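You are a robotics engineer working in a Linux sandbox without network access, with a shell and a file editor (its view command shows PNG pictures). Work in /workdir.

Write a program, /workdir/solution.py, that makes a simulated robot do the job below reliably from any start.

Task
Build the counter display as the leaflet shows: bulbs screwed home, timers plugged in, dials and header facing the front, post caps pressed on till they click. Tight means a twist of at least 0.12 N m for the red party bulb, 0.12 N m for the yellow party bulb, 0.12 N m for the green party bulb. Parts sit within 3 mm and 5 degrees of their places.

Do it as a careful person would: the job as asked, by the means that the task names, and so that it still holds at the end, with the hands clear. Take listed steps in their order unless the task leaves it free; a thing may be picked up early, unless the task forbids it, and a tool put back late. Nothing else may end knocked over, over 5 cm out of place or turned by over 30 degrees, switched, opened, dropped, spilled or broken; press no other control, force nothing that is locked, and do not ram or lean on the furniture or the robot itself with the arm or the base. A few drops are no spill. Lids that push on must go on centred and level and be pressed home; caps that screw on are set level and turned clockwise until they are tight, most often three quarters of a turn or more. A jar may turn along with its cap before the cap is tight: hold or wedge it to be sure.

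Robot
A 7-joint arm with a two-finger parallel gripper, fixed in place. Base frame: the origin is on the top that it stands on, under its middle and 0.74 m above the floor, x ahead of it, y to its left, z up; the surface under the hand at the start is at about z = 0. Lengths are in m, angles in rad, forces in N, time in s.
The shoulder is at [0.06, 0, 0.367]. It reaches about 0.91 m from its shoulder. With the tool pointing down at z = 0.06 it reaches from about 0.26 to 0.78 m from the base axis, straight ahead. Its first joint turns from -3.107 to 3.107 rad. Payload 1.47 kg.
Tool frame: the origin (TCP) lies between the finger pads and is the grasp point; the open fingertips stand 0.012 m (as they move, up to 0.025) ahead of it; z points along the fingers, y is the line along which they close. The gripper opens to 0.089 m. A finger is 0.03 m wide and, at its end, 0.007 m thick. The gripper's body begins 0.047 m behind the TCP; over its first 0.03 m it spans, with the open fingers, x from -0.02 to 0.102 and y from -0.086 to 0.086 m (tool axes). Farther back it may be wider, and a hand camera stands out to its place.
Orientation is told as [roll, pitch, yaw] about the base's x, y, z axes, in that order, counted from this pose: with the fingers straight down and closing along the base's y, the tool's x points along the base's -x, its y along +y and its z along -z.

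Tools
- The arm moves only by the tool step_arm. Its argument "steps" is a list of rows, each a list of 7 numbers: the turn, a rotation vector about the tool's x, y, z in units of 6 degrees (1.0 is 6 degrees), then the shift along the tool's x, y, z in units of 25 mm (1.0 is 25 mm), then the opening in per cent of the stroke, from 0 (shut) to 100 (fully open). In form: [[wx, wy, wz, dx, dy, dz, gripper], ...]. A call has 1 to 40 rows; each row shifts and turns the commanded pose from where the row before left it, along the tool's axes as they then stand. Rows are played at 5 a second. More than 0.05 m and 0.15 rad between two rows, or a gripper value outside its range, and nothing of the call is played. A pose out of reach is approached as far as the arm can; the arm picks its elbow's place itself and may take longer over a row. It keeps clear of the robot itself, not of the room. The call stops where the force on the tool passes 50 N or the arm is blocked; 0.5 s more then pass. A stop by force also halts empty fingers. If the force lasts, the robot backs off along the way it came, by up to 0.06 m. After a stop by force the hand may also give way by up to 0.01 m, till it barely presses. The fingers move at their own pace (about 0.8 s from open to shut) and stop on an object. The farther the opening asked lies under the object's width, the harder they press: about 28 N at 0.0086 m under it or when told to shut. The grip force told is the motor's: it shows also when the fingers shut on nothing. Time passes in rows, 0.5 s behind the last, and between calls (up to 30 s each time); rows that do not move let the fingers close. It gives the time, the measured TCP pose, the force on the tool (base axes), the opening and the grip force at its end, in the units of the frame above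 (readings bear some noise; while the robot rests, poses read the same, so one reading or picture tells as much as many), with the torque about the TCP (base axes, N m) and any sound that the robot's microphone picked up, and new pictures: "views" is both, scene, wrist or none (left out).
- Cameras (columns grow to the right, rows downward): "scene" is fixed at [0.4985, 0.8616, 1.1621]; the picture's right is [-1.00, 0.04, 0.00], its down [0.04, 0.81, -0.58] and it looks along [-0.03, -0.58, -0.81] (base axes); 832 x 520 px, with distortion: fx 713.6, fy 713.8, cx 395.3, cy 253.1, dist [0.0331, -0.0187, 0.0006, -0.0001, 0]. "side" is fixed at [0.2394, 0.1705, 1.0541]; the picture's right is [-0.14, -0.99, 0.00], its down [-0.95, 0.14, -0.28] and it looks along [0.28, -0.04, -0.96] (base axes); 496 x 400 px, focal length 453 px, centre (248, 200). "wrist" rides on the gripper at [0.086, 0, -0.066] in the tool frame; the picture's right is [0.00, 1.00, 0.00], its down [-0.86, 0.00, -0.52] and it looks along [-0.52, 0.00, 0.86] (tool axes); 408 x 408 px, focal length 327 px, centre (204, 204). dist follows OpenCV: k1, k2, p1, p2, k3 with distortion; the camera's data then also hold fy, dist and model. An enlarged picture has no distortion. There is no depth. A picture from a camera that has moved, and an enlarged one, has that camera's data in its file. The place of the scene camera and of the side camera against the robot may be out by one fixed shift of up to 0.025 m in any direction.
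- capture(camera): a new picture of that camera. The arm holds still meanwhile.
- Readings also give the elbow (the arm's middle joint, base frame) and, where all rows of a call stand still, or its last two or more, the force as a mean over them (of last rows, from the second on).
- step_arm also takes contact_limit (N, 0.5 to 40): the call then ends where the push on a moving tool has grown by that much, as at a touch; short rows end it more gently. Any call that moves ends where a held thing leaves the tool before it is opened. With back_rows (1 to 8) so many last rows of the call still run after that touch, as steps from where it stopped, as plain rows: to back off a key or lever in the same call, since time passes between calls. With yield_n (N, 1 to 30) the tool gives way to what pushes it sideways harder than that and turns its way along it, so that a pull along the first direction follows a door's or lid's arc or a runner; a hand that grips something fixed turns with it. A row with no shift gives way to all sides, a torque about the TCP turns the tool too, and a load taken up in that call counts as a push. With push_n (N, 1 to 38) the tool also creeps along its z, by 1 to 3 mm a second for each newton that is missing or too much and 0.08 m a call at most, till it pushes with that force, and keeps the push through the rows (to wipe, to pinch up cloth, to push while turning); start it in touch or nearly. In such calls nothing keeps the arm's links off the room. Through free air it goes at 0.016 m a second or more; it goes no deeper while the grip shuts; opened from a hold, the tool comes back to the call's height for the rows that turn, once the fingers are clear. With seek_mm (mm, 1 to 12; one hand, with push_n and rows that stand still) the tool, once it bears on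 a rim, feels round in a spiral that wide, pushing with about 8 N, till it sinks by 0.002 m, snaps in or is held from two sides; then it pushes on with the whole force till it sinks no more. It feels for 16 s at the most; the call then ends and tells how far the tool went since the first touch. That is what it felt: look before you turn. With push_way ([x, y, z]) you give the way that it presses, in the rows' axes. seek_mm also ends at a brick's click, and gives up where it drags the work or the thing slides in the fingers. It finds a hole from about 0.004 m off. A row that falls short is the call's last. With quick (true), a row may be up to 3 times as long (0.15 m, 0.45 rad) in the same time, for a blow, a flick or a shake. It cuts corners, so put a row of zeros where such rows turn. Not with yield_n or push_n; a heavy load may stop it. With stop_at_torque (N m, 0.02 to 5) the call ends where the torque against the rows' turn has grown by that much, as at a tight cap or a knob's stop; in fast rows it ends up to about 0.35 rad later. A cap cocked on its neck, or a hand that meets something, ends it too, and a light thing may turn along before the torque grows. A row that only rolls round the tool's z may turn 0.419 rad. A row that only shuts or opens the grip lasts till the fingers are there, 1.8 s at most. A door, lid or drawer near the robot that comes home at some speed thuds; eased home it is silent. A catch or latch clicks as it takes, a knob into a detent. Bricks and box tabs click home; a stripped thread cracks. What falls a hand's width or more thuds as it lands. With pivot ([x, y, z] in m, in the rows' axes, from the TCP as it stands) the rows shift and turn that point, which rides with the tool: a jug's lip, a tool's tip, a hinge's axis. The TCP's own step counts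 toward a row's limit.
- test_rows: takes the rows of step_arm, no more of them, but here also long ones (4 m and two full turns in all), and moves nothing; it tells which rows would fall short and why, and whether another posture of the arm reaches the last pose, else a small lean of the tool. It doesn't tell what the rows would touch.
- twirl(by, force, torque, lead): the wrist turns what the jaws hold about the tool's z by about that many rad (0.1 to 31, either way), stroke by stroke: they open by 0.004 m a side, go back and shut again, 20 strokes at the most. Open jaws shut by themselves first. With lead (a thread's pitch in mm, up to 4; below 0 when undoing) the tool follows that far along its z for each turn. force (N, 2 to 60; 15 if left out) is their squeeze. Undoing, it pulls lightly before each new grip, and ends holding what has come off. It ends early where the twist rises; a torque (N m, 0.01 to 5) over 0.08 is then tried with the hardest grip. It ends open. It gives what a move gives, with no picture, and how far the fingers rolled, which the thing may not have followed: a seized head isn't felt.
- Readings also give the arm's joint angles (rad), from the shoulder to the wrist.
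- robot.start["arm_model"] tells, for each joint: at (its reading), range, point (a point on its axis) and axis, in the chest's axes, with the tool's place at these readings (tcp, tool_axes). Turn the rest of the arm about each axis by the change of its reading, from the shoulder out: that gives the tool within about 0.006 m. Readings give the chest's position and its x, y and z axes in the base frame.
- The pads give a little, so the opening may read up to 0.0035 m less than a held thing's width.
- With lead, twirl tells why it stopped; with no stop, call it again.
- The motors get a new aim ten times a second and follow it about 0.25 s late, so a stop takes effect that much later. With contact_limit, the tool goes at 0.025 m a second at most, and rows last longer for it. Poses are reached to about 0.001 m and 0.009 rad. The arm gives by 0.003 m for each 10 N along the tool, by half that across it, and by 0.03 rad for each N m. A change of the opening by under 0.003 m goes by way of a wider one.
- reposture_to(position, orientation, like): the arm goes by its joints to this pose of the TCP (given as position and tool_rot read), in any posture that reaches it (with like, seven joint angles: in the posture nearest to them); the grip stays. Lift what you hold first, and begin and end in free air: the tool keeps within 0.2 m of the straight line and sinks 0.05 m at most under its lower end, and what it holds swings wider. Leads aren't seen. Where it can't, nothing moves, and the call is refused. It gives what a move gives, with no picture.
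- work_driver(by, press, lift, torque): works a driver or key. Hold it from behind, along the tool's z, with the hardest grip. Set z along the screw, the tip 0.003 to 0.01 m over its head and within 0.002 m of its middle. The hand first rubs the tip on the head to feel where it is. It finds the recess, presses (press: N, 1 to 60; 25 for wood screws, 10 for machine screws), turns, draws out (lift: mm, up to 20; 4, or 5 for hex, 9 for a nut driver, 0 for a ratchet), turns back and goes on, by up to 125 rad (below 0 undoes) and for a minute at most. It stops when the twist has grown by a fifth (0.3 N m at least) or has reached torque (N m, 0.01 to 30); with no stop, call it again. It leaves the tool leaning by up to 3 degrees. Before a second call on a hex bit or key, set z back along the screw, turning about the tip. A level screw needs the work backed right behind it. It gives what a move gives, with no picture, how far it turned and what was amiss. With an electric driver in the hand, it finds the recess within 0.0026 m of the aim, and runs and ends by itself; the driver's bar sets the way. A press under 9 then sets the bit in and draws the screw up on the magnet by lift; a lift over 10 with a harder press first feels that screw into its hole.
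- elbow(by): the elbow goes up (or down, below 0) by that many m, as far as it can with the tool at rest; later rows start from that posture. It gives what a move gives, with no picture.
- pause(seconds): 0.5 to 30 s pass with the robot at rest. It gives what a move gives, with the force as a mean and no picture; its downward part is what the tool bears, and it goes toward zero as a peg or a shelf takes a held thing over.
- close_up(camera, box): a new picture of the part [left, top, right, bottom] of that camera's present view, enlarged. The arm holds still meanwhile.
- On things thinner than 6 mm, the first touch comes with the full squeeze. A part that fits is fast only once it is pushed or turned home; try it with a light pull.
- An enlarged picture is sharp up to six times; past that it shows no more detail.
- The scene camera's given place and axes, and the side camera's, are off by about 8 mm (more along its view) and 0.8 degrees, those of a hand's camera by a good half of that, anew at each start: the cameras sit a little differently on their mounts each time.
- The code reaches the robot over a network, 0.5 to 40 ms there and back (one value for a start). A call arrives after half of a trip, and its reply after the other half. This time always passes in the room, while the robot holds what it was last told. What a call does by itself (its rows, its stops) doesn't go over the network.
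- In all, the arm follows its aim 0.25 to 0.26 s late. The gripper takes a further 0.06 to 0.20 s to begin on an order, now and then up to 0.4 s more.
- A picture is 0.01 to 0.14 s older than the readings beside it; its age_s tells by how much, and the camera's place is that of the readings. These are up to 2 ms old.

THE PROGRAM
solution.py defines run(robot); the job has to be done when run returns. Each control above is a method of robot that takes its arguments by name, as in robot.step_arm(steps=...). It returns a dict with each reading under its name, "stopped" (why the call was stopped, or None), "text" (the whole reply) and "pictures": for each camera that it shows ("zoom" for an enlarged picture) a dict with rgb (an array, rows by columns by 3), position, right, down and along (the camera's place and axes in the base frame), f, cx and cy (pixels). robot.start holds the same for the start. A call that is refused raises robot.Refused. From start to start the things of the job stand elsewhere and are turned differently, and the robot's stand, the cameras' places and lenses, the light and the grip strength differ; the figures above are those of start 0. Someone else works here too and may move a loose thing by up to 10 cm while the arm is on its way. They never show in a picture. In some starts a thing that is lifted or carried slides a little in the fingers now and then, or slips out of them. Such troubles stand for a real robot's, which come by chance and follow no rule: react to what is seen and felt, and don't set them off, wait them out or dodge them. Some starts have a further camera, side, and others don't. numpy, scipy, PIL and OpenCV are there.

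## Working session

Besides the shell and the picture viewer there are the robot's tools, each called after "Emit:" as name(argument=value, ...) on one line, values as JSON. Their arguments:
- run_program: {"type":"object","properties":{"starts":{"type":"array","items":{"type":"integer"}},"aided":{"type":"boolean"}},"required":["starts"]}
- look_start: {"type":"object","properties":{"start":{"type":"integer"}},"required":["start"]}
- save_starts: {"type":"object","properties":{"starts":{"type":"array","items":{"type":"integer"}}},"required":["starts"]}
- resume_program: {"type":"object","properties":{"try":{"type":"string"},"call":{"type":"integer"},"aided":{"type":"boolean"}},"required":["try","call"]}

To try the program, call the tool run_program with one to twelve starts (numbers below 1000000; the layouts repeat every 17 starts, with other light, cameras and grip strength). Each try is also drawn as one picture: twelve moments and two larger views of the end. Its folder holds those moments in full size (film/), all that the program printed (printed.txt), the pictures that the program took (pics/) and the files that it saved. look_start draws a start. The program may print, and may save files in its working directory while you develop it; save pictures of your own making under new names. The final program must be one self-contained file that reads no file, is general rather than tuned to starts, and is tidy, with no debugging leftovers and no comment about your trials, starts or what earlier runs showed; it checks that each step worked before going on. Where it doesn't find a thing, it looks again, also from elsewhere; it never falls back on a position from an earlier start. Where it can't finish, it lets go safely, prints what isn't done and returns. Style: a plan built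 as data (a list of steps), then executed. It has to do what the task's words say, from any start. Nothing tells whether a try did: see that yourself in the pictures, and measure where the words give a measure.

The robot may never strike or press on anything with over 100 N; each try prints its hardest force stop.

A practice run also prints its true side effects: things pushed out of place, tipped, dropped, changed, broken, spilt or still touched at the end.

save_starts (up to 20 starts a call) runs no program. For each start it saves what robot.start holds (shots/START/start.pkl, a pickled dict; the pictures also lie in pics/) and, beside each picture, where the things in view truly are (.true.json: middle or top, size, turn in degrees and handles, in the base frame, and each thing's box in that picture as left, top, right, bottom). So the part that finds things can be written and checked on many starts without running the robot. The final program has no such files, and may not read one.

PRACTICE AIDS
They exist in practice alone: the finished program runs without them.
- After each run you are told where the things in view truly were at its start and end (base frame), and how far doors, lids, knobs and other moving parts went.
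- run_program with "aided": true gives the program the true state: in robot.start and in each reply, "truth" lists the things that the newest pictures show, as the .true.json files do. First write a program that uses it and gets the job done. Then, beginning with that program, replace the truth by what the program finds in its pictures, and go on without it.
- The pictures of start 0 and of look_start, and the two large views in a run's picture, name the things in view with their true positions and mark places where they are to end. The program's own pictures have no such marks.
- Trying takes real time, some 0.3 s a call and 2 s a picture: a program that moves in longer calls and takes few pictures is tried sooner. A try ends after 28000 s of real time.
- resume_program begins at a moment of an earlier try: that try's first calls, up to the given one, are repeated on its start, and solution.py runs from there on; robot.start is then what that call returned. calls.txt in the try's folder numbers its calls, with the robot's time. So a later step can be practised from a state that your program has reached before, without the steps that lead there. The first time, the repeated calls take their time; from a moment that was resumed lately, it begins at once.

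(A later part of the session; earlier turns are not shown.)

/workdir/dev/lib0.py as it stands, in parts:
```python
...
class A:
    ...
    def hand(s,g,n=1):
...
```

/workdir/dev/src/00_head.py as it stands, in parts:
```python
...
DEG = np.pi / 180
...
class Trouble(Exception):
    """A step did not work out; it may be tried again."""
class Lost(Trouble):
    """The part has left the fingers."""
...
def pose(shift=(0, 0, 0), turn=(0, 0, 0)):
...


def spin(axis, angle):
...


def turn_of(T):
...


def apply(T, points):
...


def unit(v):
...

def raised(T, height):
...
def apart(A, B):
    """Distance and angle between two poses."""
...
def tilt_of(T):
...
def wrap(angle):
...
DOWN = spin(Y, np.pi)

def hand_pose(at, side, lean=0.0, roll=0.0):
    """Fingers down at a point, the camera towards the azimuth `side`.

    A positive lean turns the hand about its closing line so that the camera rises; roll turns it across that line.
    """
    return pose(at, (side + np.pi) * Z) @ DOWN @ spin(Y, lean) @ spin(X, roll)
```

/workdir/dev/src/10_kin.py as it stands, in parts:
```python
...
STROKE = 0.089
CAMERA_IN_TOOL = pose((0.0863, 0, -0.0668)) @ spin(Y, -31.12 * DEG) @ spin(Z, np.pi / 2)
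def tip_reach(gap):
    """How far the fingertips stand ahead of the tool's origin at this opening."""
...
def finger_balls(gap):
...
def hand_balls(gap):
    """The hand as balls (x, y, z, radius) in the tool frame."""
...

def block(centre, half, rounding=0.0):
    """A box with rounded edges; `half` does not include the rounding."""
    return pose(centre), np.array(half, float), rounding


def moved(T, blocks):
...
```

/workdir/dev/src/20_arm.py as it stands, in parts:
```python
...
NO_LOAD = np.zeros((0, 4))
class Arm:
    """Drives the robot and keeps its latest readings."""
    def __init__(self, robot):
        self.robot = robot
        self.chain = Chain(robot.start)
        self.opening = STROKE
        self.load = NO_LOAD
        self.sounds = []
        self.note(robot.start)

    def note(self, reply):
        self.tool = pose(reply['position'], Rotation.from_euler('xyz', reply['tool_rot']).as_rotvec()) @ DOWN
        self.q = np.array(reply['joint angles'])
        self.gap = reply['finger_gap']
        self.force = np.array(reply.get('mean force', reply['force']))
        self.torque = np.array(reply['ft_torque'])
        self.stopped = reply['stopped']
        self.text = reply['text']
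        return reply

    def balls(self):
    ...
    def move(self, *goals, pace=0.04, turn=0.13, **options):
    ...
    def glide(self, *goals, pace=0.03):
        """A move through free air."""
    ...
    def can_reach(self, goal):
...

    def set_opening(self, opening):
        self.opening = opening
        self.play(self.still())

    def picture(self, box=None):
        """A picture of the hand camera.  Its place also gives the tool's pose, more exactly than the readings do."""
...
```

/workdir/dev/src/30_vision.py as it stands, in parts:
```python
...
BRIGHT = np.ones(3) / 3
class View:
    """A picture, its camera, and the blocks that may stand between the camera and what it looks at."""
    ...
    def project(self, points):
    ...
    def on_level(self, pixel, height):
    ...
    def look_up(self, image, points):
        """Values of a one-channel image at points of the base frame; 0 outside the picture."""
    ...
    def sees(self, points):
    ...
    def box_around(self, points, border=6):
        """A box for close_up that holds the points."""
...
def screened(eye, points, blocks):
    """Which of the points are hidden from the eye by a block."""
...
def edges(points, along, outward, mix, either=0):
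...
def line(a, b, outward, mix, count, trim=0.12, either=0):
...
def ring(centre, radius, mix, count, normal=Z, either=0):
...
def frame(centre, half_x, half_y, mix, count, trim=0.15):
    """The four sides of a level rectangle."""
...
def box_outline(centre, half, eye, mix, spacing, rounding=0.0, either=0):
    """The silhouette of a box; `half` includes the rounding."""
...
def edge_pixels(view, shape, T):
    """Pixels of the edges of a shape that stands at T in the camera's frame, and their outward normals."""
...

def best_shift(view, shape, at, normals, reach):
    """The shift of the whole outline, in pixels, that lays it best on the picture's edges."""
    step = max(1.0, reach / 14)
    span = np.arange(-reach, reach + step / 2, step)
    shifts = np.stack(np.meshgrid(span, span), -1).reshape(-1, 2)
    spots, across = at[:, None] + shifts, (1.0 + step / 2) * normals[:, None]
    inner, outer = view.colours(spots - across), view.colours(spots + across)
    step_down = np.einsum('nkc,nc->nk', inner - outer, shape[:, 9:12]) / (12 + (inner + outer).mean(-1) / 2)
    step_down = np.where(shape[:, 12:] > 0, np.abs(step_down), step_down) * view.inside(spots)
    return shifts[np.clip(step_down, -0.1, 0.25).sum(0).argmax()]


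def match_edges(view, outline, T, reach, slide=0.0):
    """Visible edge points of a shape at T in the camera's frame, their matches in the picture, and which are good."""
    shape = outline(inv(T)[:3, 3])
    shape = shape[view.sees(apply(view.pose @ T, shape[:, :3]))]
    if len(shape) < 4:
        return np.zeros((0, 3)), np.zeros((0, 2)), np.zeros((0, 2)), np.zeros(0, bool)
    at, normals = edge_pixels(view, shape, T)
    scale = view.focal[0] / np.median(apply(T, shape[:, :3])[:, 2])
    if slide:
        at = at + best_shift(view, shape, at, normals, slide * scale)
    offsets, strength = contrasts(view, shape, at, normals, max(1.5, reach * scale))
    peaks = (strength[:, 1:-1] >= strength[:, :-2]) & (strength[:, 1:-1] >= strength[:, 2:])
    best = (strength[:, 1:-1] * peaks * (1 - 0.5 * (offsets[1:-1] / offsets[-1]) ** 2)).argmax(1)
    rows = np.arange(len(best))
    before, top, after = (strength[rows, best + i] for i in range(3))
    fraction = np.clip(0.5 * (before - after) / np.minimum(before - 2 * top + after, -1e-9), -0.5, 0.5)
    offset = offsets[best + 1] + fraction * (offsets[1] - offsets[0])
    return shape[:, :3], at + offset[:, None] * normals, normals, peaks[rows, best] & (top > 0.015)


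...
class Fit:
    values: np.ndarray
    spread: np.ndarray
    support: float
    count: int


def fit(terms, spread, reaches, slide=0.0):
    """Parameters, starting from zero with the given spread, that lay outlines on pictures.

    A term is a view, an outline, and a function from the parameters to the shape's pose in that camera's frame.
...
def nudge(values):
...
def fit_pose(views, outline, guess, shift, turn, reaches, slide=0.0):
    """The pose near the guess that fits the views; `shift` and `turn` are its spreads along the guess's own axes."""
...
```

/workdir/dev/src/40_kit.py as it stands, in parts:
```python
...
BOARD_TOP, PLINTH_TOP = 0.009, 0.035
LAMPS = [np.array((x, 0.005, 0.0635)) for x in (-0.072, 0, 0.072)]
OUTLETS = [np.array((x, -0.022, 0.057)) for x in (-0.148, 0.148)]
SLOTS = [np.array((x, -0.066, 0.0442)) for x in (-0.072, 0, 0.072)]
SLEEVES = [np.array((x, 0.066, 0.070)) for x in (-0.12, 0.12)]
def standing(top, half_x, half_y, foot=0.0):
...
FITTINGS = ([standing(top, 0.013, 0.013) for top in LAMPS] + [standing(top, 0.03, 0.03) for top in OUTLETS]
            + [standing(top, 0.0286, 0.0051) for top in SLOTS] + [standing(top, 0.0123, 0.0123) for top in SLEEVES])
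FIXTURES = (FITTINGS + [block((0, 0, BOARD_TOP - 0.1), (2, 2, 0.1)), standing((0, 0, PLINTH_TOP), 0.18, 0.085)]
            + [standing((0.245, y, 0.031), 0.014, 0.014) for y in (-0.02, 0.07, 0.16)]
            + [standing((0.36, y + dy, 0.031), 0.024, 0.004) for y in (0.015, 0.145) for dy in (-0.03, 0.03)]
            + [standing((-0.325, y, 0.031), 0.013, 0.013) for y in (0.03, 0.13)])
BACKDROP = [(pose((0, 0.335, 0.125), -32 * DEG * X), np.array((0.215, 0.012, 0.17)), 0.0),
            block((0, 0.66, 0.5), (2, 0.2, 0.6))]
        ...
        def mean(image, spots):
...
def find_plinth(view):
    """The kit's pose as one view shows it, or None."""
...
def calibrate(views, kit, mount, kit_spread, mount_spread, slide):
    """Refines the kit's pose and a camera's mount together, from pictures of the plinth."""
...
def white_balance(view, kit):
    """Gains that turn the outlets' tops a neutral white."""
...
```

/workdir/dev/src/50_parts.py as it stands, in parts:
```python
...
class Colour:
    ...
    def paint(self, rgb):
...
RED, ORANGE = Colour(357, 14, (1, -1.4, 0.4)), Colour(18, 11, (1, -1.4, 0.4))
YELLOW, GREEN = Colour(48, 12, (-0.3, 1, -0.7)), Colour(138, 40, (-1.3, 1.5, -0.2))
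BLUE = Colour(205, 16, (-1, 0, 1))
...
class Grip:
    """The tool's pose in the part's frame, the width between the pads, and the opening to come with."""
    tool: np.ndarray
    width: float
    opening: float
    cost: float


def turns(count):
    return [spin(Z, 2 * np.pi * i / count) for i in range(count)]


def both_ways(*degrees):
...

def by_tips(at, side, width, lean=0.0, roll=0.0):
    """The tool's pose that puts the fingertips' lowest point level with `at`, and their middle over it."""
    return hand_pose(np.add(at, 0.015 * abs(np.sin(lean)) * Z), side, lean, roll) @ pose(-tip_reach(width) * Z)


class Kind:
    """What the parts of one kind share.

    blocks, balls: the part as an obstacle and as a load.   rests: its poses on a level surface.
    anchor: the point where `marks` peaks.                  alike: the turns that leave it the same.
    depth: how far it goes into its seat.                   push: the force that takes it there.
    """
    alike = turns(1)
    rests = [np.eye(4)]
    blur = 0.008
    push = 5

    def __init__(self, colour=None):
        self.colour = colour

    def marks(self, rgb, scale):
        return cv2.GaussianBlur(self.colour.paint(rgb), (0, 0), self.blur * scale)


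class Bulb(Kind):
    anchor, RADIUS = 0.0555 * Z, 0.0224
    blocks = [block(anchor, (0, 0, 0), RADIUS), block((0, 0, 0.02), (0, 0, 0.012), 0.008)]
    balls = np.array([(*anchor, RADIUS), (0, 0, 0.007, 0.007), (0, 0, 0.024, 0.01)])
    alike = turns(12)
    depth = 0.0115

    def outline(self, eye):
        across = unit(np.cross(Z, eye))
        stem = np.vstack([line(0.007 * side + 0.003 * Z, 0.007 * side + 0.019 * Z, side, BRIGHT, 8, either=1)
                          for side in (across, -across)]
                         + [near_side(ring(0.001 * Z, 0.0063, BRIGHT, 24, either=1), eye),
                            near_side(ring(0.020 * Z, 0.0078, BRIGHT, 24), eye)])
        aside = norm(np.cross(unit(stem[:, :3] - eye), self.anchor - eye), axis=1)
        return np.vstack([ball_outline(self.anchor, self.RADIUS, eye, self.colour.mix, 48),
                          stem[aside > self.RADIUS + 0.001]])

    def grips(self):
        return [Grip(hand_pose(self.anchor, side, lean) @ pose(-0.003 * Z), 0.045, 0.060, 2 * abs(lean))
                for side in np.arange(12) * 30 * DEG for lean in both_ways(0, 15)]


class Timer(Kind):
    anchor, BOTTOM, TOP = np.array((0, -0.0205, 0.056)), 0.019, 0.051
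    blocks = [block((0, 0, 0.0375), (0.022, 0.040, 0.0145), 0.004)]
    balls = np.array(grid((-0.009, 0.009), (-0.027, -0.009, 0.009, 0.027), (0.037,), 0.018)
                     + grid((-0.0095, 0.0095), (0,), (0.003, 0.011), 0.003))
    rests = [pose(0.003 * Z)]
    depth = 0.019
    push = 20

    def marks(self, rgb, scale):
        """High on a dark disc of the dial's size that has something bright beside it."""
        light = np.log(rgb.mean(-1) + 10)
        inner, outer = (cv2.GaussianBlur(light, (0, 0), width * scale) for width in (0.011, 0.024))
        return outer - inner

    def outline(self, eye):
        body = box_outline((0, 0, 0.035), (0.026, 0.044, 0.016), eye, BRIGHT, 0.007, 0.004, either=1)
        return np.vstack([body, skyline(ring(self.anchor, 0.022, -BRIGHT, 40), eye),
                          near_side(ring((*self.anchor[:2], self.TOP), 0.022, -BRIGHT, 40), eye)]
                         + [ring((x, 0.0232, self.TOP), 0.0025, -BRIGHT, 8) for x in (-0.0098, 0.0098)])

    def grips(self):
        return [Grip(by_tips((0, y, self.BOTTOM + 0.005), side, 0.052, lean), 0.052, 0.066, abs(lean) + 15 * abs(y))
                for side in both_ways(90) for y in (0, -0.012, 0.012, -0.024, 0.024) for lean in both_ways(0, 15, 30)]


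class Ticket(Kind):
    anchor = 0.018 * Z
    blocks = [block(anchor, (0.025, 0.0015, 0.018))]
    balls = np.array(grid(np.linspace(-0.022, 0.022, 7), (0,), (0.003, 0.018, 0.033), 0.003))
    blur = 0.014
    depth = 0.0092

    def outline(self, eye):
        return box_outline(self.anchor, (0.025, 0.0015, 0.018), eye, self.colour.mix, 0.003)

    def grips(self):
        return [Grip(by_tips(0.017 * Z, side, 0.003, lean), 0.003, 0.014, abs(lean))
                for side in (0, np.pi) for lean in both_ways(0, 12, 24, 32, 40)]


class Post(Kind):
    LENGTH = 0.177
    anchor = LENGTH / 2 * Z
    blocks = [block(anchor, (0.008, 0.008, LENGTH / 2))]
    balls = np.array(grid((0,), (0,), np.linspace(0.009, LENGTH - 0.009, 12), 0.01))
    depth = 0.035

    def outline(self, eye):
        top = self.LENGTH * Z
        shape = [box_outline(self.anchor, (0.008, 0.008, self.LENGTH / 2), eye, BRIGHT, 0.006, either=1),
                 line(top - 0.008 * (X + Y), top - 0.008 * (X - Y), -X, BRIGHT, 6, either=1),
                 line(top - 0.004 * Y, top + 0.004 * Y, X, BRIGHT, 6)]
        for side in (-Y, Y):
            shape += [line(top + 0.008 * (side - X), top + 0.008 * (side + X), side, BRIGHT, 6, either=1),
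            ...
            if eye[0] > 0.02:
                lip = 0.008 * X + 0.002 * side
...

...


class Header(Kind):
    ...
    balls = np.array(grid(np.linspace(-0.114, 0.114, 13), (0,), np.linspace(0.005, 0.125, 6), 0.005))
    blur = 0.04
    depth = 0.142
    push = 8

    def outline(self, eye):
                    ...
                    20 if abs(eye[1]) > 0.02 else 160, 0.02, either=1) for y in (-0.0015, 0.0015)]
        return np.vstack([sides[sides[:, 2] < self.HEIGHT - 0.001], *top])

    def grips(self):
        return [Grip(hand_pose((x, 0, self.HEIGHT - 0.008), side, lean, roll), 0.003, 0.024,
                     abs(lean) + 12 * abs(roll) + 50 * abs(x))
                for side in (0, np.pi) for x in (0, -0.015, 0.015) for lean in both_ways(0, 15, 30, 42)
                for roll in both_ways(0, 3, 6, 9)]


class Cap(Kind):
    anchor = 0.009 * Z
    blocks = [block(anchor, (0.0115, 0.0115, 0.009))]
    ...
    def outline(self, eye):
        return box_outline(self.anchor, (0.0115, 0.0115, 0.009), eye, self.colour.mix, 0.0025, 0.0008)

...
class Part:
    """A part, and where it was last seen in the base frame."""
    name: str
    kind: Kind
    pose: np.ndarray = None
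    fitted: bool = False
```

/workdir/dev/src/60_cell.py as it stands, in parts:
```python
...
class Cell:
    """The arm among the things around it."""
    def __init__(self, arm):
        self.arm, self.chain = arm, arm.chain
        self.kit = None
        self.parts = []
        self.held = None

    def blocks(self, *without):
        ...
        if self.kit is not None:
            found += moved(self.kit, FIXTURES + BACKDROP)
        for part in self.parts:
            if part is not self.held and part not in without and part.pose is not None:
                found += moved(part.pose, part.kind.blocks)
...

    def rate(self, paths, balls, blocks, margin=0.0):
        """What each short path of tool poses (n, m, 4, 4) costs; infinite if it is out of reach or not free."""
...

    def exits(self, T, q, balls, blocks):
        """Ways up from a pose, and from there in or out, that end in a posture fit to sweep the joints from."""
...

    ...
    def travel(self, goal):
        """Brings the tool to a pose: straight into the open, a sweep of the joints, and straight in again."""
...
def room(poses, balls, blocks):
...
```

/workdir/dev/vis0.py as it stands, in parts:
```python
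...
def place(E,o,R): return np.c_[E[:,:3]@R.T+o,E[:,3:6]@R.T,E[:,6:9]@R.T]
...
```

View /tmp/m.png

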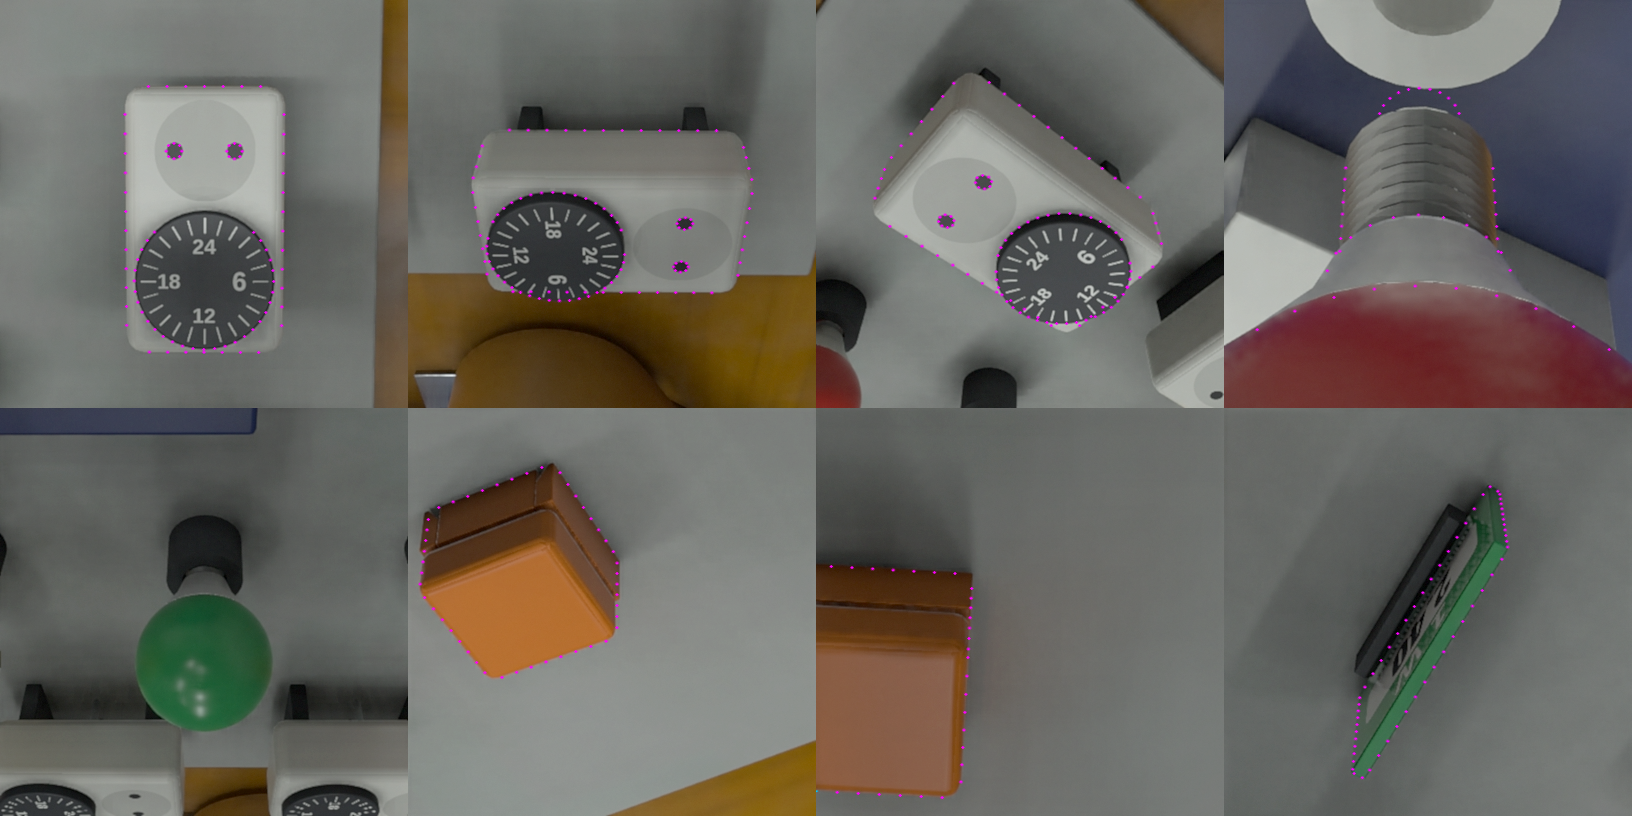

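```bash
cd /workdir && python3 - <<'E'
p='dev/src/50_parts.py';s=open(p).read()
def rep(a,b,cnt=1):
    global s
    assert a in s,a
    s=s.replace(a,b)
rep("anchor, RADIUS = 0.0555 * Z, 0.0224","anchor, RADIUS = 0.0563 * Z, 0.0222")
rep("line(0.007 * side + 0.003 * Z, 0.007 * side + 0.019 * Z","line(0.0069 * side + 0.005 * Z, 0.0069 * side + 0.021 * Z")
rep("ring(0.001 * Z, 0.0063, BRIGHT, 24, either=1)","ring(0.0035 * Z, 0.0065, BRIGHT, 24, either=1)")
rep("ring(0.020 * Z, 0.0078, BRIGHT, 24)","ring(0.023 * Z, 0.008, BRIGHT, 24)")
rep("np.array((0, -0.0205, 0.056)), 0.019, 0.051","np.array((0, -0.018, 0.0555)), 0.019, 0.0512")
rep("(0.026, 0.044, 0.016), eye, BRIGHT, 0.007, 0.004","(0.0259, 0.0439, 0.0163), eye, BRIGHT, 0.007, 0.006")
rep("ring((x, 0.0232, self.TOP), 0.0025, -BRIGHT, 8) for x in (-0.0098, 0.0098)","ring((x, 0.023, self.TOP), 0.0025, -BRIGHT, 8) for x in (-0.0096, 0.0096)")
rep("(0.0115, 0.0115, 0.009), eye, self.colour.mix, 0.0025, 0.0008)","(0.0113, 0.0113, 0.0092), eye, self.colour.mix, 0.0025, 0.0012)")
rep("box_outline(self.anchor, (0.025, 0.0015, 0.018), eye","box_outline(self.anchor, (0.0249, 0.0014, 0.0179), eye")
rep('''    """The tool's pose in the part's frame, the width between the pads, and the opening to come with."""''','''    """The tool's pose in the part's frame, the width between the pads, and the opening to come with.

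    With a roll the hand comes that much aslant, and the part falls in line with the pads once it is lifted.
    """''')
rep("    cost: float\n","    cost: float\n    roll: float = 0.0\n\n    def on(self, part):\n        return part.pose @ self.tool @ spin(X, self.roll)\n")
rep("def by_tips(at, side, width, lean=0.0, roll=0.0):","def by_tips(at, side, width, lean=0.0):")
rep("* Z), side, lean, roll) @ pose(-tip","* Z), side, lean) @ pose(-tip")
rep('''side, lean, roll), 0.003, 0.024,
                     abs(lean) + 12 * abs(roll) + 50 * abs(x))''','''side, lean), 0.003, 0.026,
                     abs(lean) + 12 * abs(roll) + 50 * abs(x), roll)''')
rep('''    """What the parts of one kind share.

    blocks, balls: the part as an obstacle and as a load.   rests: its poses on a level surface.
    anchor: the point where `marks` peaks.                  alike: the turns that leave it the same.
    depth: how far it goes into its seat.                   push: the force that takes it there.
    """
    alike = turns(1)
''','''    """What the parts of one kind share.

    blocks, balls: the part as an obstacle and as a load.
    alike: the turns that leave it the same; lookalike: those that leave only its silhouette the same.
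    rests: its poses on a level surface.
    anchor: the point at which `marks` peaks.
    play: how far it may tilt about its own axes, and how freely turn, where it stands.
    zooms: how many enlarged pictures it takes to see how it lies in the hand.
    depth, push: how far it goes into its seat, and the force that takes it there.
    """
    alike = lookalike = turns(1)
    play = (0.02, 0.02, 0.2)
    zooms = 1
''')
rep('''        return cv2.GaussianBlur(self.colour.paint(rgb), (0, 0), self.blur * scale)
''','''        return cv2.GaussianBlur(self.colour.paint(rgb), (0, 0), self.blur * scale)

    def faces_right(self, view, T):
        return True
''')
rep("    alike = turns(12)\n","    alike = turns(12)\n    play = (0.04, 0.04, 1e-6)\n")
rep("    rests = [pose(0.003 * Z)]\n","    rests = [pose(0.003 * Z)]\n    play = (0.2, 0.2, 0.2)\n    zooms = 0\n")
rep("    blur = 0.014\n","    blur = 0.014\n    play = (0.05, 0.01, 0.05)\n")
rep("    depth = 0.035\n","    lookalike = turns(4)\n    play = (0.01, 0.01, 0.03)\n    depth = 0.035\n\n    def marks(self, rgb, scale):\n        return np.zeros(rgb.shape[:2], np.float32)\n")
rep("    blur = 0.04\n","    lookalike = turns(2)\n    blur = 0.04\n    play = (0.02, 0.002, 0.02)\n    zooms = 2\n")
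rep('''        return np.vstack([sides[sides[:, 2] < self.HEIGHT - 0.001], *top])
''','''        return np.vstack([sides[sides[:, 2] < self.HEIGHT - 0.001], *top])

    def faces_right(self, view, T):
        """Whether the face in view is blue just where the printed one should be."""
        side = apply(inv(T), view.pose[:3, 3])[1]
        spots = apply(T, self.balls[self.balls[:, 2] > 0.04, :3])
        spots = spots[view.sees(spots)]
        if abs(side) < 0.04 or len(spots) < 10:
            return True
        return (view.look_up(self.colour.paint(view.rgb), spots).mean() > 0.25) == (side < 0)
''')
rep('''    """A part, and where it was last seen in the base frame."""
    name: str
    kind: Kind
    pose: np.ndarray = None
''','''    """A part, and where it is believed to be in the base frame."""
    kind: Kind
    pose: np.ndarray
''')
open(p,'w').write(s)

p='dev/src/10_kin.py';s=open(p).read()
rep('''def block(centre''','''def finger_blocks(gap):
    """The fingers as they hide things from the hand camera."""
    tip = tip_reach(gap)
    return [block((0, side * (gap / 2 + out), tip - back), half) for side in (-1, 1) for out, back, half in (
        (0.004, 0.020, (0.0165, 0.0045, 0.021)), (0.012, 0.040, (0.012, 0.009, 0.017)),
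        (0.030, 0.070, (0.018, 0.026, 0.020)))]


def block(centre''')
open(p,'w').write(s)

p='dev/src/00_head.py';s=open(p).read()
rep("def hand_pose(at, side, lean=0.0, roll=0.0):","def hand_pose(at, side, lean=0.0):")
rep("so that the camera rises; roll turns it across that line.","so that the camera rises.")
rep(" @ spin(Y, lean) @ spin(X, roll)"," @ spin(Y, lean)")
open(p,'w').write(s)

p='dev/src/20_arm.py';s=open(p).read()
rep("        self.sounds = []\n","        self.width = 0.0\n        self.clicked = False\n")
rep('''        self.force = np.array(reply.get('mean force', reply['force']))
        self.torque = np.array(reply['ft_torque'])
        self.stopped = reply['stopped']
        self.text = reply['text']
        return reply
''','''        self.force = np.array(reply.get('mean force', reply['force']))
        self.stopped = reply['stopped']
        self.clicked |= any(sound in str(reply.get('heard')) for sound in ('snap', 'click'))
        if self.gap < 0.55 * self.width:
            raise Lost('the part has left the fingers')
''')
rep('''    def set_opening(self, opening):
        self.opening = opening
''','''    def set_opening(self, opening):
        self.opening, self.width = opening, 0.0
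''')
open(p,'w').write(s)

p='dev/src/30_vision.py';s=open(p).read()
rep('''    """The shift of the whole outline, in pixels, that lays it best on the picture's edges."""
    step = max(1.0, reach / 14)''','''    """The shift of the whole outline, in pixels, that lays it best on the picture's edges, and how well."""
    step = max(1.0, reach / steps)''')
rep("def best_shift(view, shape, at, normals, reach):","def best_shift(view, shape, at, normals, reach, steps=14):")
rep("    return shifts[np.clip(step_down, -0.1, 0.25).sum(0).argmax()]","    scores = np.clip(step_down, -0.1, 0.25).mean(0)\n    return shifts[scores.argmax()], scores.max()")
rep("normals, slide * scale)\n","normals, slide * scale)[0]\n")
rep('''    support: float
    count: int
''','''    support: float
    count: int

    @property
    def merit(self):
        return self.count * self.support
''')
open(p,'w').write(s)

p='dev/src/40_kit.py';s=open(p).read()
a=s.index("FIXTURES = (");b=s.index("BACKDROP = ")
s=s[:a]+'''PLINTH = FITTINGS + [standing((0, 0, PLINTH_TOP), 0.18, 0.085)]
BOARD = ([standing((0, 0.07, BOARD_TOP), 0.43, 0.165)]
         + [standing((0.245, y, 0.031), 0.013, 0.013) for y in (-0.02, 0.07, 0.16)]
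         + [standing((0.36, y + dy, 0.031), 0.024, 0.004) for y in (0.015, 0.145) for dy in (-0.03, 0.03)]
         + [standing((-0.325, y, 0.031), 0.013, 0.013) for y in (0.03, 0.13)])
'''+s[b:]
open(p,'w').write(s)

p='dev/src/60_cell.py';s=open(p).read()
rep('''        self.kit = None
        self.parts = []
        self.held = None
''','''        self.kit = self.board = None
        self.parts = []
        self.held = self.hold = None

    def carry(self, part, hold):
        """Notes which part is in the hand, if any, and its pose in the tool frame."""
        self.held, self.hold = part, hold
        self.arm.load = NO_LOAD if part is None else np.c_[apply(hold, part.kind.balls[:, :3]), part.kind.balls[:, 3]]
''')
rep("found += moved(self.kit, FIXTURES + BACKDROP)","found += moved(self.kit, PLINTH) + moved(self.board, BOARD + BACKDROP)")
rep(" and part.pose is not None:",":")
rep('''    def exits(self''','''    def open_to(self, opening):
        """Sets the opening of the empty hand, first drawing it back if the fingers would meet something."""
        arm = self.arm
        if abs(opening - arm.opening) > 0.001:
            balls = np.vstack([finger_balls(gap) for gap in np.linspace(arm.gap, opening, 5)])
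            for _ in range(3):
                if room(arm.tool[None], balls, self.blocks())[0] < 0.005:
                    arm.glide(arm.tool @ pose(-0.025 * Z))
            arm.set_opening(opening)

    def exits(self''')
open(p,'w').write(s)
E
cat > dev/src/70_eyes.py <<'E'
# ---------------------------------------------------------------- looking with the hand camera

def is_sound(result):
    return result.support > 0.5 and result.count >= 20


def settle(view, kind, guess, slide):
    """The pose of a part that stands near the guess, and the fit."""
    about = guess @ pose(kind.anchor)
    found, result = fit_pose([view], lambda eye: shifted(kind.outline(eye + kind.anchor), -kind.anchor), about,
                             (0.01, 0.01, 0.004), kind.play, (0.003, 0.002, 0.0012, 0.0007, 0.0005), slide)
    return found @ pose(-kind.anchor), result


def shifted(shape, by):
    return shape + np.r_[by, np.zeros(10)]


def recognise(view, kind, guess, slide):
    """Like settle, but it also tries the part turned round, and gives None if the part is not there."""
    best, least = None, 0
    for turn in kind.lookalike:
        found, result = settle(view, kind, guess @ turn, slide)
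        if is_sound(result) and result.merit > least and kind.faces_right(view, found):
            best, least = (found, result), 1.15 * result.merit
    return best


def likeness(view, kind, T, reach):
    """A quick measure of how well the part shows near T."""
    shape = kind.outline(apply(inv(T), view.pose[:3, 3]))[::2]
    shape = shape[view.sees(apply(T, shape[:, :3]))]
    if len(shape) < 10:
        return -1
    return best_shift(view, shape, *edge_pixels(view, shape, inv(view.pose) @ T), reach, 5)[1]


def sightings(view, kind, wanted):
    """Poses at which parts of this kind show, the clearest first.  `wanted` tells which places count."""
    scale = view.focal[0] / norm(view.on_level(view.centre, 0.04) - view.pose[:3, 3])
    marks = kind.marks(view.rgb, scale)
    size = 2 * int(0.012 * scale) + 1
    peaks = np.argwhere((marks == cv2.dilate(marks, np.ones((size, size)))) & (marks > 0.03))[:, ::-1]
    peaks = [pixel for pixel in sorted(peaks, key=lambda pixel: -marks[pixel[1], pixel[0]])
             if wanted(view.on_level(pixel, BOARD_TOP + kind.anchor[2]))]
    found = []
    for pixel in peaks[:6]:
        guesses = []
        for rest in kind.rests:
            count = len(kind.alike) if tilt_of(rest) < 0.01 else 1
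            for turn in turns(24)[:1 if count > 4 else 24 // count]:
                T = raised(turn @ rest, BOARD_TOP)
                anchor = apply(T, kind.anchor)
                guesses.append(pose(view.on_level(pixel, anchor[2]) - anchor) @ T)
        guesses.sort(key=lambda T: -likeness(view, kind, T, 0.008 * scale))
        fits = [settle(view, kind, T, 0.008) for T in guesses[:3]]
        T, result = max(fits, key=lambda pair: pair[1].merit)
        if is_sound(result) and kind.faces_right(view, T) and wanted(apply(T, kind.anchor)):
            found.append((T, result))
    return sorted(found, key=lambda pair: -pair[1].support)


class Eyes:
    """Finds the kit and its parts, and sees how a part lies in the hand."""

    def __init__(self, cell):
        self.cell, self.arm = cell, cell.arm
        self.mount, self.balance = np.eye(4), 1.0

    def view(self, box=None):
        view = View(self.arm.picture(box), self.mount, self.balance)
        view.fingers = moved(self.arm.tool, finger_blocks(self.arm.gap))
        if self.cell.held:
            self.cell.held.pose = self.arm.tool @ self.cell.hold
        return view

    def focus(self, view, part=None):
        """Sets what may hide a part, or else the plinth, in this view."""
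        cell = self.cell
        view.screens = view.fingers + [piece for other in cell.parts if other is not part
                                       for piece in moved(other.pose, other.kind.blocks)]
        if part:
            view.screens += moved(cell.kit, PLINTH) + moved(cell.board, BOARD[1:])
        return view

    def look_at(self, point, distance, side=None, slant=20 * DEG, part=None, margin=0.015):
        """A view of a point, if it can be had from the azimuth `side` and that far off the vertical."""
        cell = self.cell
        aim = apply(CAMERA_IN_TOOL, distance * unit(np.array((0, -0.08, 1))))
        ways = np.array(list(itertools.product(np.arange(12) * 30 * DEG, np.array((-20, -5, 10, 25)) * DEG)))
        poses = np.array([hand_pose(point, *way) @ pose(-aim) for way in ways])
        blocks = cell.blocks()
        costs = cell.rate(poses[:, None], self.arm.balls(), blocks, margin) + 2 * np.abs(27 * DEG - ways[:, 1] - slant)
        if side is not None:
            costs += np.abs(wrap(ways[:, 0] - side))
        if part:
            spots = apply(part.pose, part.kind.balls[:, :3])
            costs += [3 * screened(eye, spots, cell.blocks(part)).mean() for eye in (poses @ CAMERA_IN_TOOL)[:, :3, 3]]
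        for i in np.argsort(costs)[:4]:
            if np.isfinite(costs[i]):
                try:
                    cell.travel(poses[i])
                    return self.view()
                except Lost:
                    raise
                except Trouble:
                    continue
        raise Trouble('there is no place to look from')

    def glance(self):
        """The kit's rough pose from the fixed cameras; the arm makes way for them if it has to."""
        arm = self.arm
        cameras = [name for name in ('scene', 'side') if name in arm.robot.start['pictures']]
        for swing in (0, 0.9, -0.9, 0.01):
            if swing:
                self.cell.travel(hand_pose((0.06 + 0.33 * np.cos(swing), 0.33 * np.sin(swing), 0.42), swing))
            for name in cameras + ['wrist']:
                kit = find_plinth(View(arm.robot.capture(camera=name)['pictures'][name]))
                if kit is not None:
                    yield kit

    def survey(self, homes):
        """Finds the kit, measures the hand camera's mount on the plinth, and looks where the parts are."""
        cell = self.cell
        for kit in self.glance():
            self.lay_out(kit, homes)
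            first = self.look_at(apply(kit, 0.05 * Z), 0.38, slant=10 * DEG, margin=0.06)
            kit = find_plinth(first)
            if kit is not None:
                break
        else:
            raise Trouble('the plinth is not to be seen')
        self.lay_out(kit, homes)
        self.balance = white_balance(first, kit)
        views, heading = [first], np.arctan2(kit[1, 0], kit[0, 0])
        for at, distance, side, slant in (((0.27, 0.07, 0.05), 0.34, 180, 15), ((0.13, 0, 0.06), 0.17, 90, 30),
                                          ((0, -0.01, 0.06), 0.19, 200, 30), ((-0.13, 0, 0.06), 0.17, 0, 30),
                                          ((-0.27, 0.07, 0.08), 0.36, 0, 20)):
            views.append(self.look_at(apply(cell.kit, at), distance, heading + side * DEG, slant * DEG, margin=0.03))
            self.align(views)
        if self.align(views).support < 0.5:
            raise Trouble('the pictures of the plinth do not agree')
        self.lay_out(cell.kit, homes)
        for part in cell.parts:
            self.spot(part, views[1] if apply(inv(cell.kit), part.pose[:3, 3])[0] > 0 else views[-1])

    def lay_out(self, kit, homes):
        self.cell.kit = self.cell.board = kit
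        self.cell.parts = [Part(kind, kit @ home) for kind, home in homes]

    def align(self, views):
        """Refines the kit's pose and the camera's mount on all views so far."""
        for view in views:
            self.focus(view)
        self.cell.kit, self.mount, result = calibrate(
            views, self.cell.kit, self.mount, (0.01, 0.01, 1e-5, 1e-5, 1e-5, 0.03), (0.005,) * 3 + (0.012,) * 3, 0.012)
        for view in views:
            view.pose = view.given @ self.mount
        return result

    def check_plinth(self, view):
        """Follows the plinth if it has shifted."""
        kit, result = fit_pose([self.focus(view)], plinth_outline, self.cell.kit, (0.002, 0.002, 1e-6),
                               (1e-6, 1e-6, 0.003), (0.003, 0.0015, 0.0008, 0.0005))
        if result.support > 0.5 and result.count > 40:
            self.cell.kit = kit

    def spot(self, part, view):
        """Looks for a part in a view, first where it was; True if it is there."""
        kind, cell = part.kind, self.cell
        twins = [apply(other.pose, kind.anchor) for other in cell.parts if other.kind is kind and other is not part]

        def wanted(point):
            x, y, _ = apply(inv(cell.board), point)
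            return abs(x) < 0.6 and -0.3 < y < 0.25 and all(norm((point - twin)[:2]) > 0.02 for twin in twins)

        self.focus(view, part)
        found = recognise(view, kind, part.pose, 0.008)
        if not found or found[1].support < 0.7:
            others = sightings(view, kind, wanted)
            found = max(others + [found] * bool(found), default=None,
                        key=lambda pair: pair[1].support - apart(pair[0], part.pose)[0])
        if found:
            part.pose = found[0]
        return bool(found)

    def search(self, part):
        """Looks for a part from round where it was, and then all over the board."""
        cell = self.cell
        cell.open_to(STROKE)
        last = (*apply(part.pose, part.kind.anchor)[:2], 0.04)
        stations = [apply(cell.board, (x, y, 0.03)) for y in (0.06, -0.15) for x in (-0.3, 0, 0.3)]
        stations.sort(key=lambda point: norm(point - last))
        for i, point in enumerate([last] * 2 + stations * 2):
            try:
                view = self.look_at(np.array(point), 0.24 if i < 2 else 0.34, side=2.2 * i, slant=15 * DEG)
            except Trouble:
                continue
            if self.spot(part, view):
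                return
        raise Trouble('it is nowhere to be seen')

    def check_hold(self):
        """Measures how the part lies between the pads, where it can slide and turn.  Gives the plain view."""
        cell, part = self.cell, self.cell.held
        kind, view = part.kind, self.focus(self.view(), part)
        free = (0.003, 0.0002, 0.003, 0.04 if isinstance(kind, Bulb) else 0.001, 0.05, 0.001)

        def measure(views, hold, reaches, slide=0.0):
            seen = inv(CAMERA_IN_TOOL @ self.mount)
            result = fit([(each, kind.outline, lambda values: seen @ nudge(values) @ hold) for each in views],
                         free, reaches, slide)
            return nudge(result.values) @ hold, result

        hold, result = measure([view], cell.hold, (0.0012, 0.0012, 0.0007))
        if result.support < 0.7:
            trials = [measure([view], spin(Y, angle) @ cell.hold, (0.002, 0.0012, 0.0007), 0.008)
                      for angle in both_ways(0, 4, 8, 13, 19, 26)]
            hold, result = max(trials + [(hold, result)] * is_sound(result), key=lambda pair: pair[1].merit)
        if not is_sound(result):
            return view
        points = apply(self.arm.tool @ hold, kind.outline(apply(inv(hold), CAMERA_IN_TOOL[:3, 3]))[:, :3])
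        points = points[view.sees(points)]
        rows = view.project(points)[:, 1]
        ends = (points[rows < rows.min() + 60], points[rows > rows.max() - 60])[:kind.zooms]
        views = [view] + [self.focus(self.view(view.box_around(end, 12)), part) for end in ends]
        cell.carry(part, measure(views, hold, (0.001, 0.0006, 0.0004))[0])
        return view


E
cat > dev/src/80_build.py <<'E'
# ---------------------------------------------------------------- handling the parts

@dataclass
class Step:
    """Which kind of part goes where and how.  `mouth` is its pose in the kit frame as it enters its seat."""
    title: str
    kind: Kind
    mouth: np.ndarray
    method: str
    part: Part = None


class Builder:
    HOVER, LIFT, APPROACH = 0.06, 0.04, 0.025

    def __init__(self, robot):
        self.arm = Arm(robot)
        self.cell = Cell(self.arm)
        self.eyes = Eyes(self.cell)
        self.grip = self.taken_from = None

    def perform(self, step):
        """Carries out a step, trying again when something goes wrong; True once it is seen to be done."""
        for _ in range(6):
            try:
                if not self.cell.held:
                    self.fetch(step)
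                getattr(self, step.method)(step)
                return True
            except Trouble as trouble:
                print(f'{step.title}: {trouble}')
                if isinstance(trouble, Lost):
                    self.cell.held.pose = self.arm.tool @ self.cell.hold
                    self.cell.carry(None, None)
                    self.arm.width = 0.0
        return False

    # ------------------------------------------------------------ picking up

    def seat_paths(self, step, hold):
        """For each way round that the part may sit, its pose at the mouth and the tool's path in and away."""
        mouths = np.array([self.cell.kit @ step.mouth @ turn for turn in step.kind.alike])
        tools = mouths @ inv(hold)
        seated = raised(tools, -step.kind.depth)
        return mouths, np.stack([raised(tools, self.APPROACH), seated, seated @ pose(-0.04 * Z)], axis=1)

    def best_seat(self, step, part, hold, width):
        """The cheapest way round to seat a part held like this: the cost, and its pose at the mouth."""
        mouths, paths = self.seat_paths(step, hold)
        costs = self.cell.rate(paths, hand_balls(width + 0.008), self.cell.blocks(part))
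        return costs.min(), mouths[costs.argmin()]

    def choose(self, step):
        """The part and the grip that suit both its present place and its seat best."""
        cell, options = self.cell, []
        for part in cell.parts:
            if part.kind is step.kind and not part.fitted:
                grips = part.kind.grips()
                tools = np.array([grip.on(part) for grip in grips])
                paths = np.stack([tools @ pose(-self.HOVER * Z), tools, raised(tools, self.LIFT)], axis=1)
                costs = cell.rate(paths, hand_balls(grips[0].opening), cell.blocks(part))
                options += [(cost + grip.cost, part, grip) for cost, grip in zip(costs, grips) if np.isfinite(cost)]
        best = (np.inf, None, None)
        for cost, part, grip in sorted(options, key=lambda option: option[0]):
            if cost + 0.3 > best[0]:
                break
            seat_cost, mouth = self.best_seat(step, part, inv(grip.tool), grip.width)
            if (cost + seat_cost < best[0] and self.arm.can_reach(grip.on(part))
                    and self.arm.can_reach(raised(mouth, -step.kind.depth) @ grip.tool)):
                best = (cost + seat_cost, part, grip)
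        return best[1:]

    def fetch(self, step):
        arm, cell, eyes = self.arm, self.cell, self.eyes
        for _ in range(5):
            part, grip = self.choose(step)
            if part is None:
                for part in cell.parts:
                    if part.kind is step.kind and not part.fitted:
                        eyes.search(part)
                continue
            planned = part.pose
            cell.open_to(grip.opening)
            cell.travel(grip.on(part) @ pose(-self.HOVER * Z))
            if not eyes.spot(part, eyes.view()):
                eyes.search(part)
            elif np.all(np.less(apart(planned, part.pose), (0.004, 0.1))):
                return self.take(step, part, grip)
        raise Trouble('it cannot be picked up')

    def take(self, step, part, grip):
        arm, target = self.arm, grip.on(part)
        if not arm.move(target @ pose(-0.05 * Z), target, pace=0.005, contact_limit=5):
            arm.glide(target @ pose(-self.HOVER * Z))
            raise Trouble('the hand met something on its way to the part')
        error = apply(inv(arm.tool), target[:3, 3]) * (1, 0, 1)
        arm.set_opening(0.0)
        if not 0.55 * grip.width < arm.gap < grip.width + 0.002:
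            arm.set_opening(grip.opening)
            arm.glide(target @ pose(-self.HOVER * Z))
            raise Trouble('the fingers did not close on the part')
        step.part, self.grip, self.taken_from, arm.width = part, grip, part.pose, grip.width
        self.cell.carry(part, pose(error) @ inv(grip.tool))
        arm.glide(raised(arm.tool, self.LIFT), pace=0.008)

    # ------------------------------------------------------------ seating

    def put(self, *poses, **options):
        """Moves the held part through poses; True if nothing stopped it."""
        return self.arm.move(*(T @ inv(self.cell.hold) for T in poses), **options)

    def sunk(self, mouth):
        return mouth[2, 3] - (self.arm.tool @ self.cell.hold)[2, 3]

    def line_up(self, step):
        """Brings the held part over its seat and looks how it lies in the hand; gives its pose at the mouth."""
        cell = self.cell
        for _ in range(3):
            hold, kit = cell.hold, cell.kit
            cost, mouth = self.best_seat(step, cell.held, hold, self.grip.width)
            if not np.isfinite(cost):
                break
            cell.travel(raised(mouth, self.APPROACH) @ inv(hold))
            self.eyes.check_plinth(self.eyes.check_hold())
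            if np.all(np.less(apart(hold, cell.hold), (0.008, 0.06))):
                return cell.kit @ inv(kit) @ mouth
        self.put_back()
        raise Trouble('it lies badly in the hand')

    def enter(self, step):
        """Lowers the held part into the mouth of its seat, feeling for it if need be."""
        mouth = self.line_up(step)
        along = unit(np.cross(self.arm.tool[:3, 1], Z))
        for x, y in ((0, 0), (1, 0), (-1, 0), (0, 1), (0, -1), (2, 0), (-2, 0)):
            aim = pose(0.0018 * (x * along + y * np.cross(Z, along))) @ mouth
            self.put(raised(aim, 0.004), pace=0.008)
            self.put(raised(aim, -0.007), pace=0.0015, contact_limit=4)
            if self.sunk(mouth) > 0.004:
                return mouth
            self.put(raised(aim, 0.004))
        self.put(raised(mouth, self.APPROACH))
        raise Trouble('it does not find its seat')

    def push_home(self, step, mouth, slack=0.002):
        """Pushes the part down as far as it goes with the force that suits it."""
        arm, depth = self.arm, step.kind.depth
        if depth - self.sunk(mouth) > 0.015:
            arm.move(raised(arm.tool, self.sunk(mouth) - depth + 0.005), pace=0.005, contact_limit=step.kind.push)
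        for _ in range(3):
            arm.move(raised(arm.tool, self.sunk(mouth) - depth - 0.012), pace=0.002, contact_limit=step.kind.push)
            if self.sunk(mouth) > depth - slack:
                break

    def let_go(self):
        arm, part = self.arm, self.cell.held
        part.pose = arm.tool @ self.cell.hold
        self.cell.carry(None, None)
        arm.set_opening(self.grip.width + 0.009)

    def withdraw(self, distance=0.055):
        arm = self.arm
        goal = arm.tool @ pose(-distance * Z)
        arm.glide(goal, pace=0.015)
        if apart(arm.tool, goal)[0] > 0.004:
            arm.glide(goal, pace=0.015)

    def put_back(self):
        """Sets the held part down where it was taken from."""
        self.cell.travel(raised(self.taken_from, self.LIFT) @ inv(self.cell.hold))
        self.put(raised(self.taken_from, -0.01), pace=0.003, contact_limit=3)
        self.let_go()
        self.withdraw()

    def confirm(self, step, sunk=None):
        """Checks in a picture that the part sits in its place."""
        part, eyes = step.part, self.eyes
        goal = raised(self.cell.kit @ step.mouth, -(sunk or step.kind.depth))
        view = eyes.view()
        for side in (0, 2, 4, None):
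            found = recognise(eyes.focus(view, part), part.kind, part.pose, 0.004)
            if found:
                part.pose = found[0]
                if misplacement(part, goal) < 1:
                    part.fitted = True
                    return
            if side is not None:
                view = eyes.look_at(apply(goal, part.kind.anchor), 0.2, side, 30 * DEG, part)
        raise Trouble('it does not sit in its place')

    def press(self, point, force):
        """Presses on a point of the kit with the tips of the shut fingers."""
        arm, cell = self.arm, self.cell
        cell.open_to(0.0)
        leans = [spin(axis, lean) for axis in (X, Y) for lean in both_ways(0, 12, 24)]
        tools = np.array([cell.kit @ hand_pose(point, side) @ lean @ pose(-tip_reach(0) * Z)
                          for side in (0, np.pi) for lean in leans])
        costs = cell.rate(np.stack([raised(tools, 0.03), raised(tools, 0.016)], axis=1), hand_balls(0), cell.blocks())
        tool = tools[np.argmin(costs + 3 * np.array([tilt_of(T @ DOWN) for T in tools]))]
        cell.travel(raised(tool, 0.03))
        for _ in range(3):
            arm.move(raised(tool, -0.015), pace=0.003, contact_limit=force)
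            if arm.clicked:
                break
        arm.glide(raised(tool, 0.05), pace=0.015)

    def screw_in(self, step):
        arm, kind = self.arm, step.kind
        mouth = self.enter(step)
        self.push_home(step, mouth)
        if tilt_of(arm.tool @ DOWN) > 1.5 * DEG:
            self.let_go()
            self.withdraw()
            self.cell.open_to(0.056)
            tools = np.array([hand_pose(apply(step.part.pose, kind.anchor) + 0.003 * Z, side)
                              for side in np.arange(12) * 30 * DEG])
            paths = np.stack([raised(tools, self.HOVER), tools], axis=1)
            tool = tools[self.cell.rate(paths, hand_balls(0.056), self.cell.blocks(step.part)).argmin()]
            self.cell.travel(raised(tool, self.HOVER))
            arm.picture()
            arm.glide(tool, pace=0.01)
        self.cell.carry(None, None)
        arm.width, tight = 0.0, False
        for _ in range(4):
            arm.note(arm.robot.twirl(by=25, force=15, torque=0.3, lead=3))
            tight = 'rose to the torque' in str(arm.stopped)
            if tight:
                break
        arm.opening = arm.gap
        step.part.pose = raised(mouth, -kind.SCREWED)
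        self.withdraw()
        if not tight:
            raise Trouble('it does not get tight')
        self.confirm(step, kind.SCREWED)

    def slot_in(self, step):
        self.push_home(step, self.enter(step))
        self.let_go()
        self.withdraw()
        self.confirm(step)

    def click_in(self, step):
        """Seats a part that clicks home; what the grip does not manage, the fingertips do from above."""
        kind, self.arm.clicked = step.kind, False
        mouth = self.enter(step)
        self.push_home(step, mouth, slack=0.008)
        self.let_go()
        self.withdraw()
        if not self.arm.clicked:
            self.press(apply(raised(step.mouth, -kind.depth), kind.BUTTON), kind.PRESS)
            self.cell.open_to(0.06)
        step.part.pose = raised(mouth, -kind.depth)
        self.confirm(step)
        if not self.arm.clicked:
            print(f'{step.title}: it sits home, but no click was heard')

    def slide_in(self, step):
        """Hooks one lower corner of the header into its groove, brings it up against it, levels it and lowers it."""
        arm, corner = self.arm, -step.kind.HALF * X
        mouth = self.line_up(step)

        def hung(x, z, tilt=3 * DEG):
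            return mouth @ pose(corner + (x, 0, z), -tilt * Y) @ pose(-corner)

        def corner_at():
            return apply(inv(mouth) @ arm.tool @ self.cell.hold, corner) - corner

        self.put(hung(0.003, 0.006), pace=0.006, turn=0.02)
        hooked = self.put(hung(0.003, -0.007), pace=0.0015, contact_limit=3)
        if hooked and not self.put(hung(-0.007, -0.007), pace=0.0007, contact_limit=1.5):
            x = corner_at()[0]
            self.put(hung(x, -0.007, 0), turn=0.006, contact_limit=3)
            if self.put(hung(x, -0.02, 0), pace=0.002, contact_limit=4):
                self.push_home(step, mouth)
                self.let_go()
                self.withdraw()
                return self.confirm(step)
        arm.glide(raised(arm.tool, 0.03), pace=0.008)
        raise Trouble('it does not find the grooves')


def misplacement(part, goal):
    """How far a part is from its place, as a share of what is allowed: 3 mm and 5 degrees."""
    distance = norm(apply(part.pose, part.kind.anchor) - apply(goal, part.kind.anchor))
    angle = tilt_of(part.pose) if isinstance(part.kind, Bulb) else min(
        apart(part.pose, goal @ turn)[1] for turn in part.kind.alike)
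    return max(distance / 0.003, angle / (5 * DEG))


E
cat > dev/src/90_main.py <<'E'
# ---------------------------------------------------------------- the job

BULBS = {'red': Bulb(RED), 'yellow': Bulb(YELLOW), 'green': Bulb(GREEN)}
TICKETS = {'red': Ticket(RED), 'yellow': Ticket(YELLOW), 'green': Ticket(GREEN)}
TIMER, POST, HEADER, CAP = Timer(), Post(), Header(BLUE), Cap(ORANGE)
SIDES = ('left', 'right')
POST_TOP = PLINTH_TOP + Post.LENGTH

# The places that the kit board has for its parts; they only tell where to look first.
HOMES = ([(BULBS[colour], pose((0.245, y, BOARD_TOP))) for colour, y in zip(BULBS, (0.16, -0.02, 0.07))]
         + [(TIMER, pose((0.36, y, BOARD_TOP + 0.003))) for y in (0.015, 0.145)]
         + [(TICKETS[colour], pose((-0.245, y, BOARD_TOP))) for colour, y in zip(TICKETS, (0.115, 0.185, 0.045))]
         + [(POST, pose((-0.325, y, BOARD_TOP))) for y in (0.03, 0.13)]
         + [(HEADER, pose((-0.395, 0.09, BOARD_TOP), np.pi / 2 * Z))]
         + [(CAP, pose((x, -0.045, BOARD_TOP))) for x in (-0.31, -0.24)])


def make_plan():
    """The leaflet's steps in their order."""
    return ([Step(f'screw in the {colour} bulb', BULBS[colour], pose(top), 'screw_in')
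             for colour, top in zip(BULBS, LAMPS)]
            + [Step(f'plug in the {side} timer', TIMER, pose(top), 'click_in') for side, top in zip(SIDES, OUTLETS)]
            + [Step(f'slot in the {colour} ticket', TICKETS[colour], pose(top), 'slot_in')
               for colour, top in zip(TICKETS, SLOTS)]
            + [Step(f'stand up the {side} post', POST, pose(top) @ turn, 'slot_in')
               for side, top, turn in zip(SIDES, SLEEVES, turns(2))]
            + [Step('slide in the header', HEADER, pose((0, SLEEVES[0][1], POST_TOP)), 'slide_in')]
            + [Step(f'press on the {side} cap', CAP, pose((*top[:2], POST_TOP)), 'click_in')
               for side, top in zip(SIDES, SLEEVES)])


def run(robot):
    plan, builder = make_plan(), Builder(robot)
    builder.eyes.survey(HOMES)
    for step in plan:
        if not builder.perform(step):
            break


E
python3 - <<'E'
p='/workdir/dev/src/50_parts.py';s=open(p).read()
s=s.replace("    depth = 0.0115\n","    depth, SCREWED = 0.0115, 0.0202\n")
s=s.replace("    depth = 0.019\n    push = 20\n","    depth, push = 0.019, 20\n    BUTTON, PRESS = np.array((0, 0.013, TOP)), 38\n")
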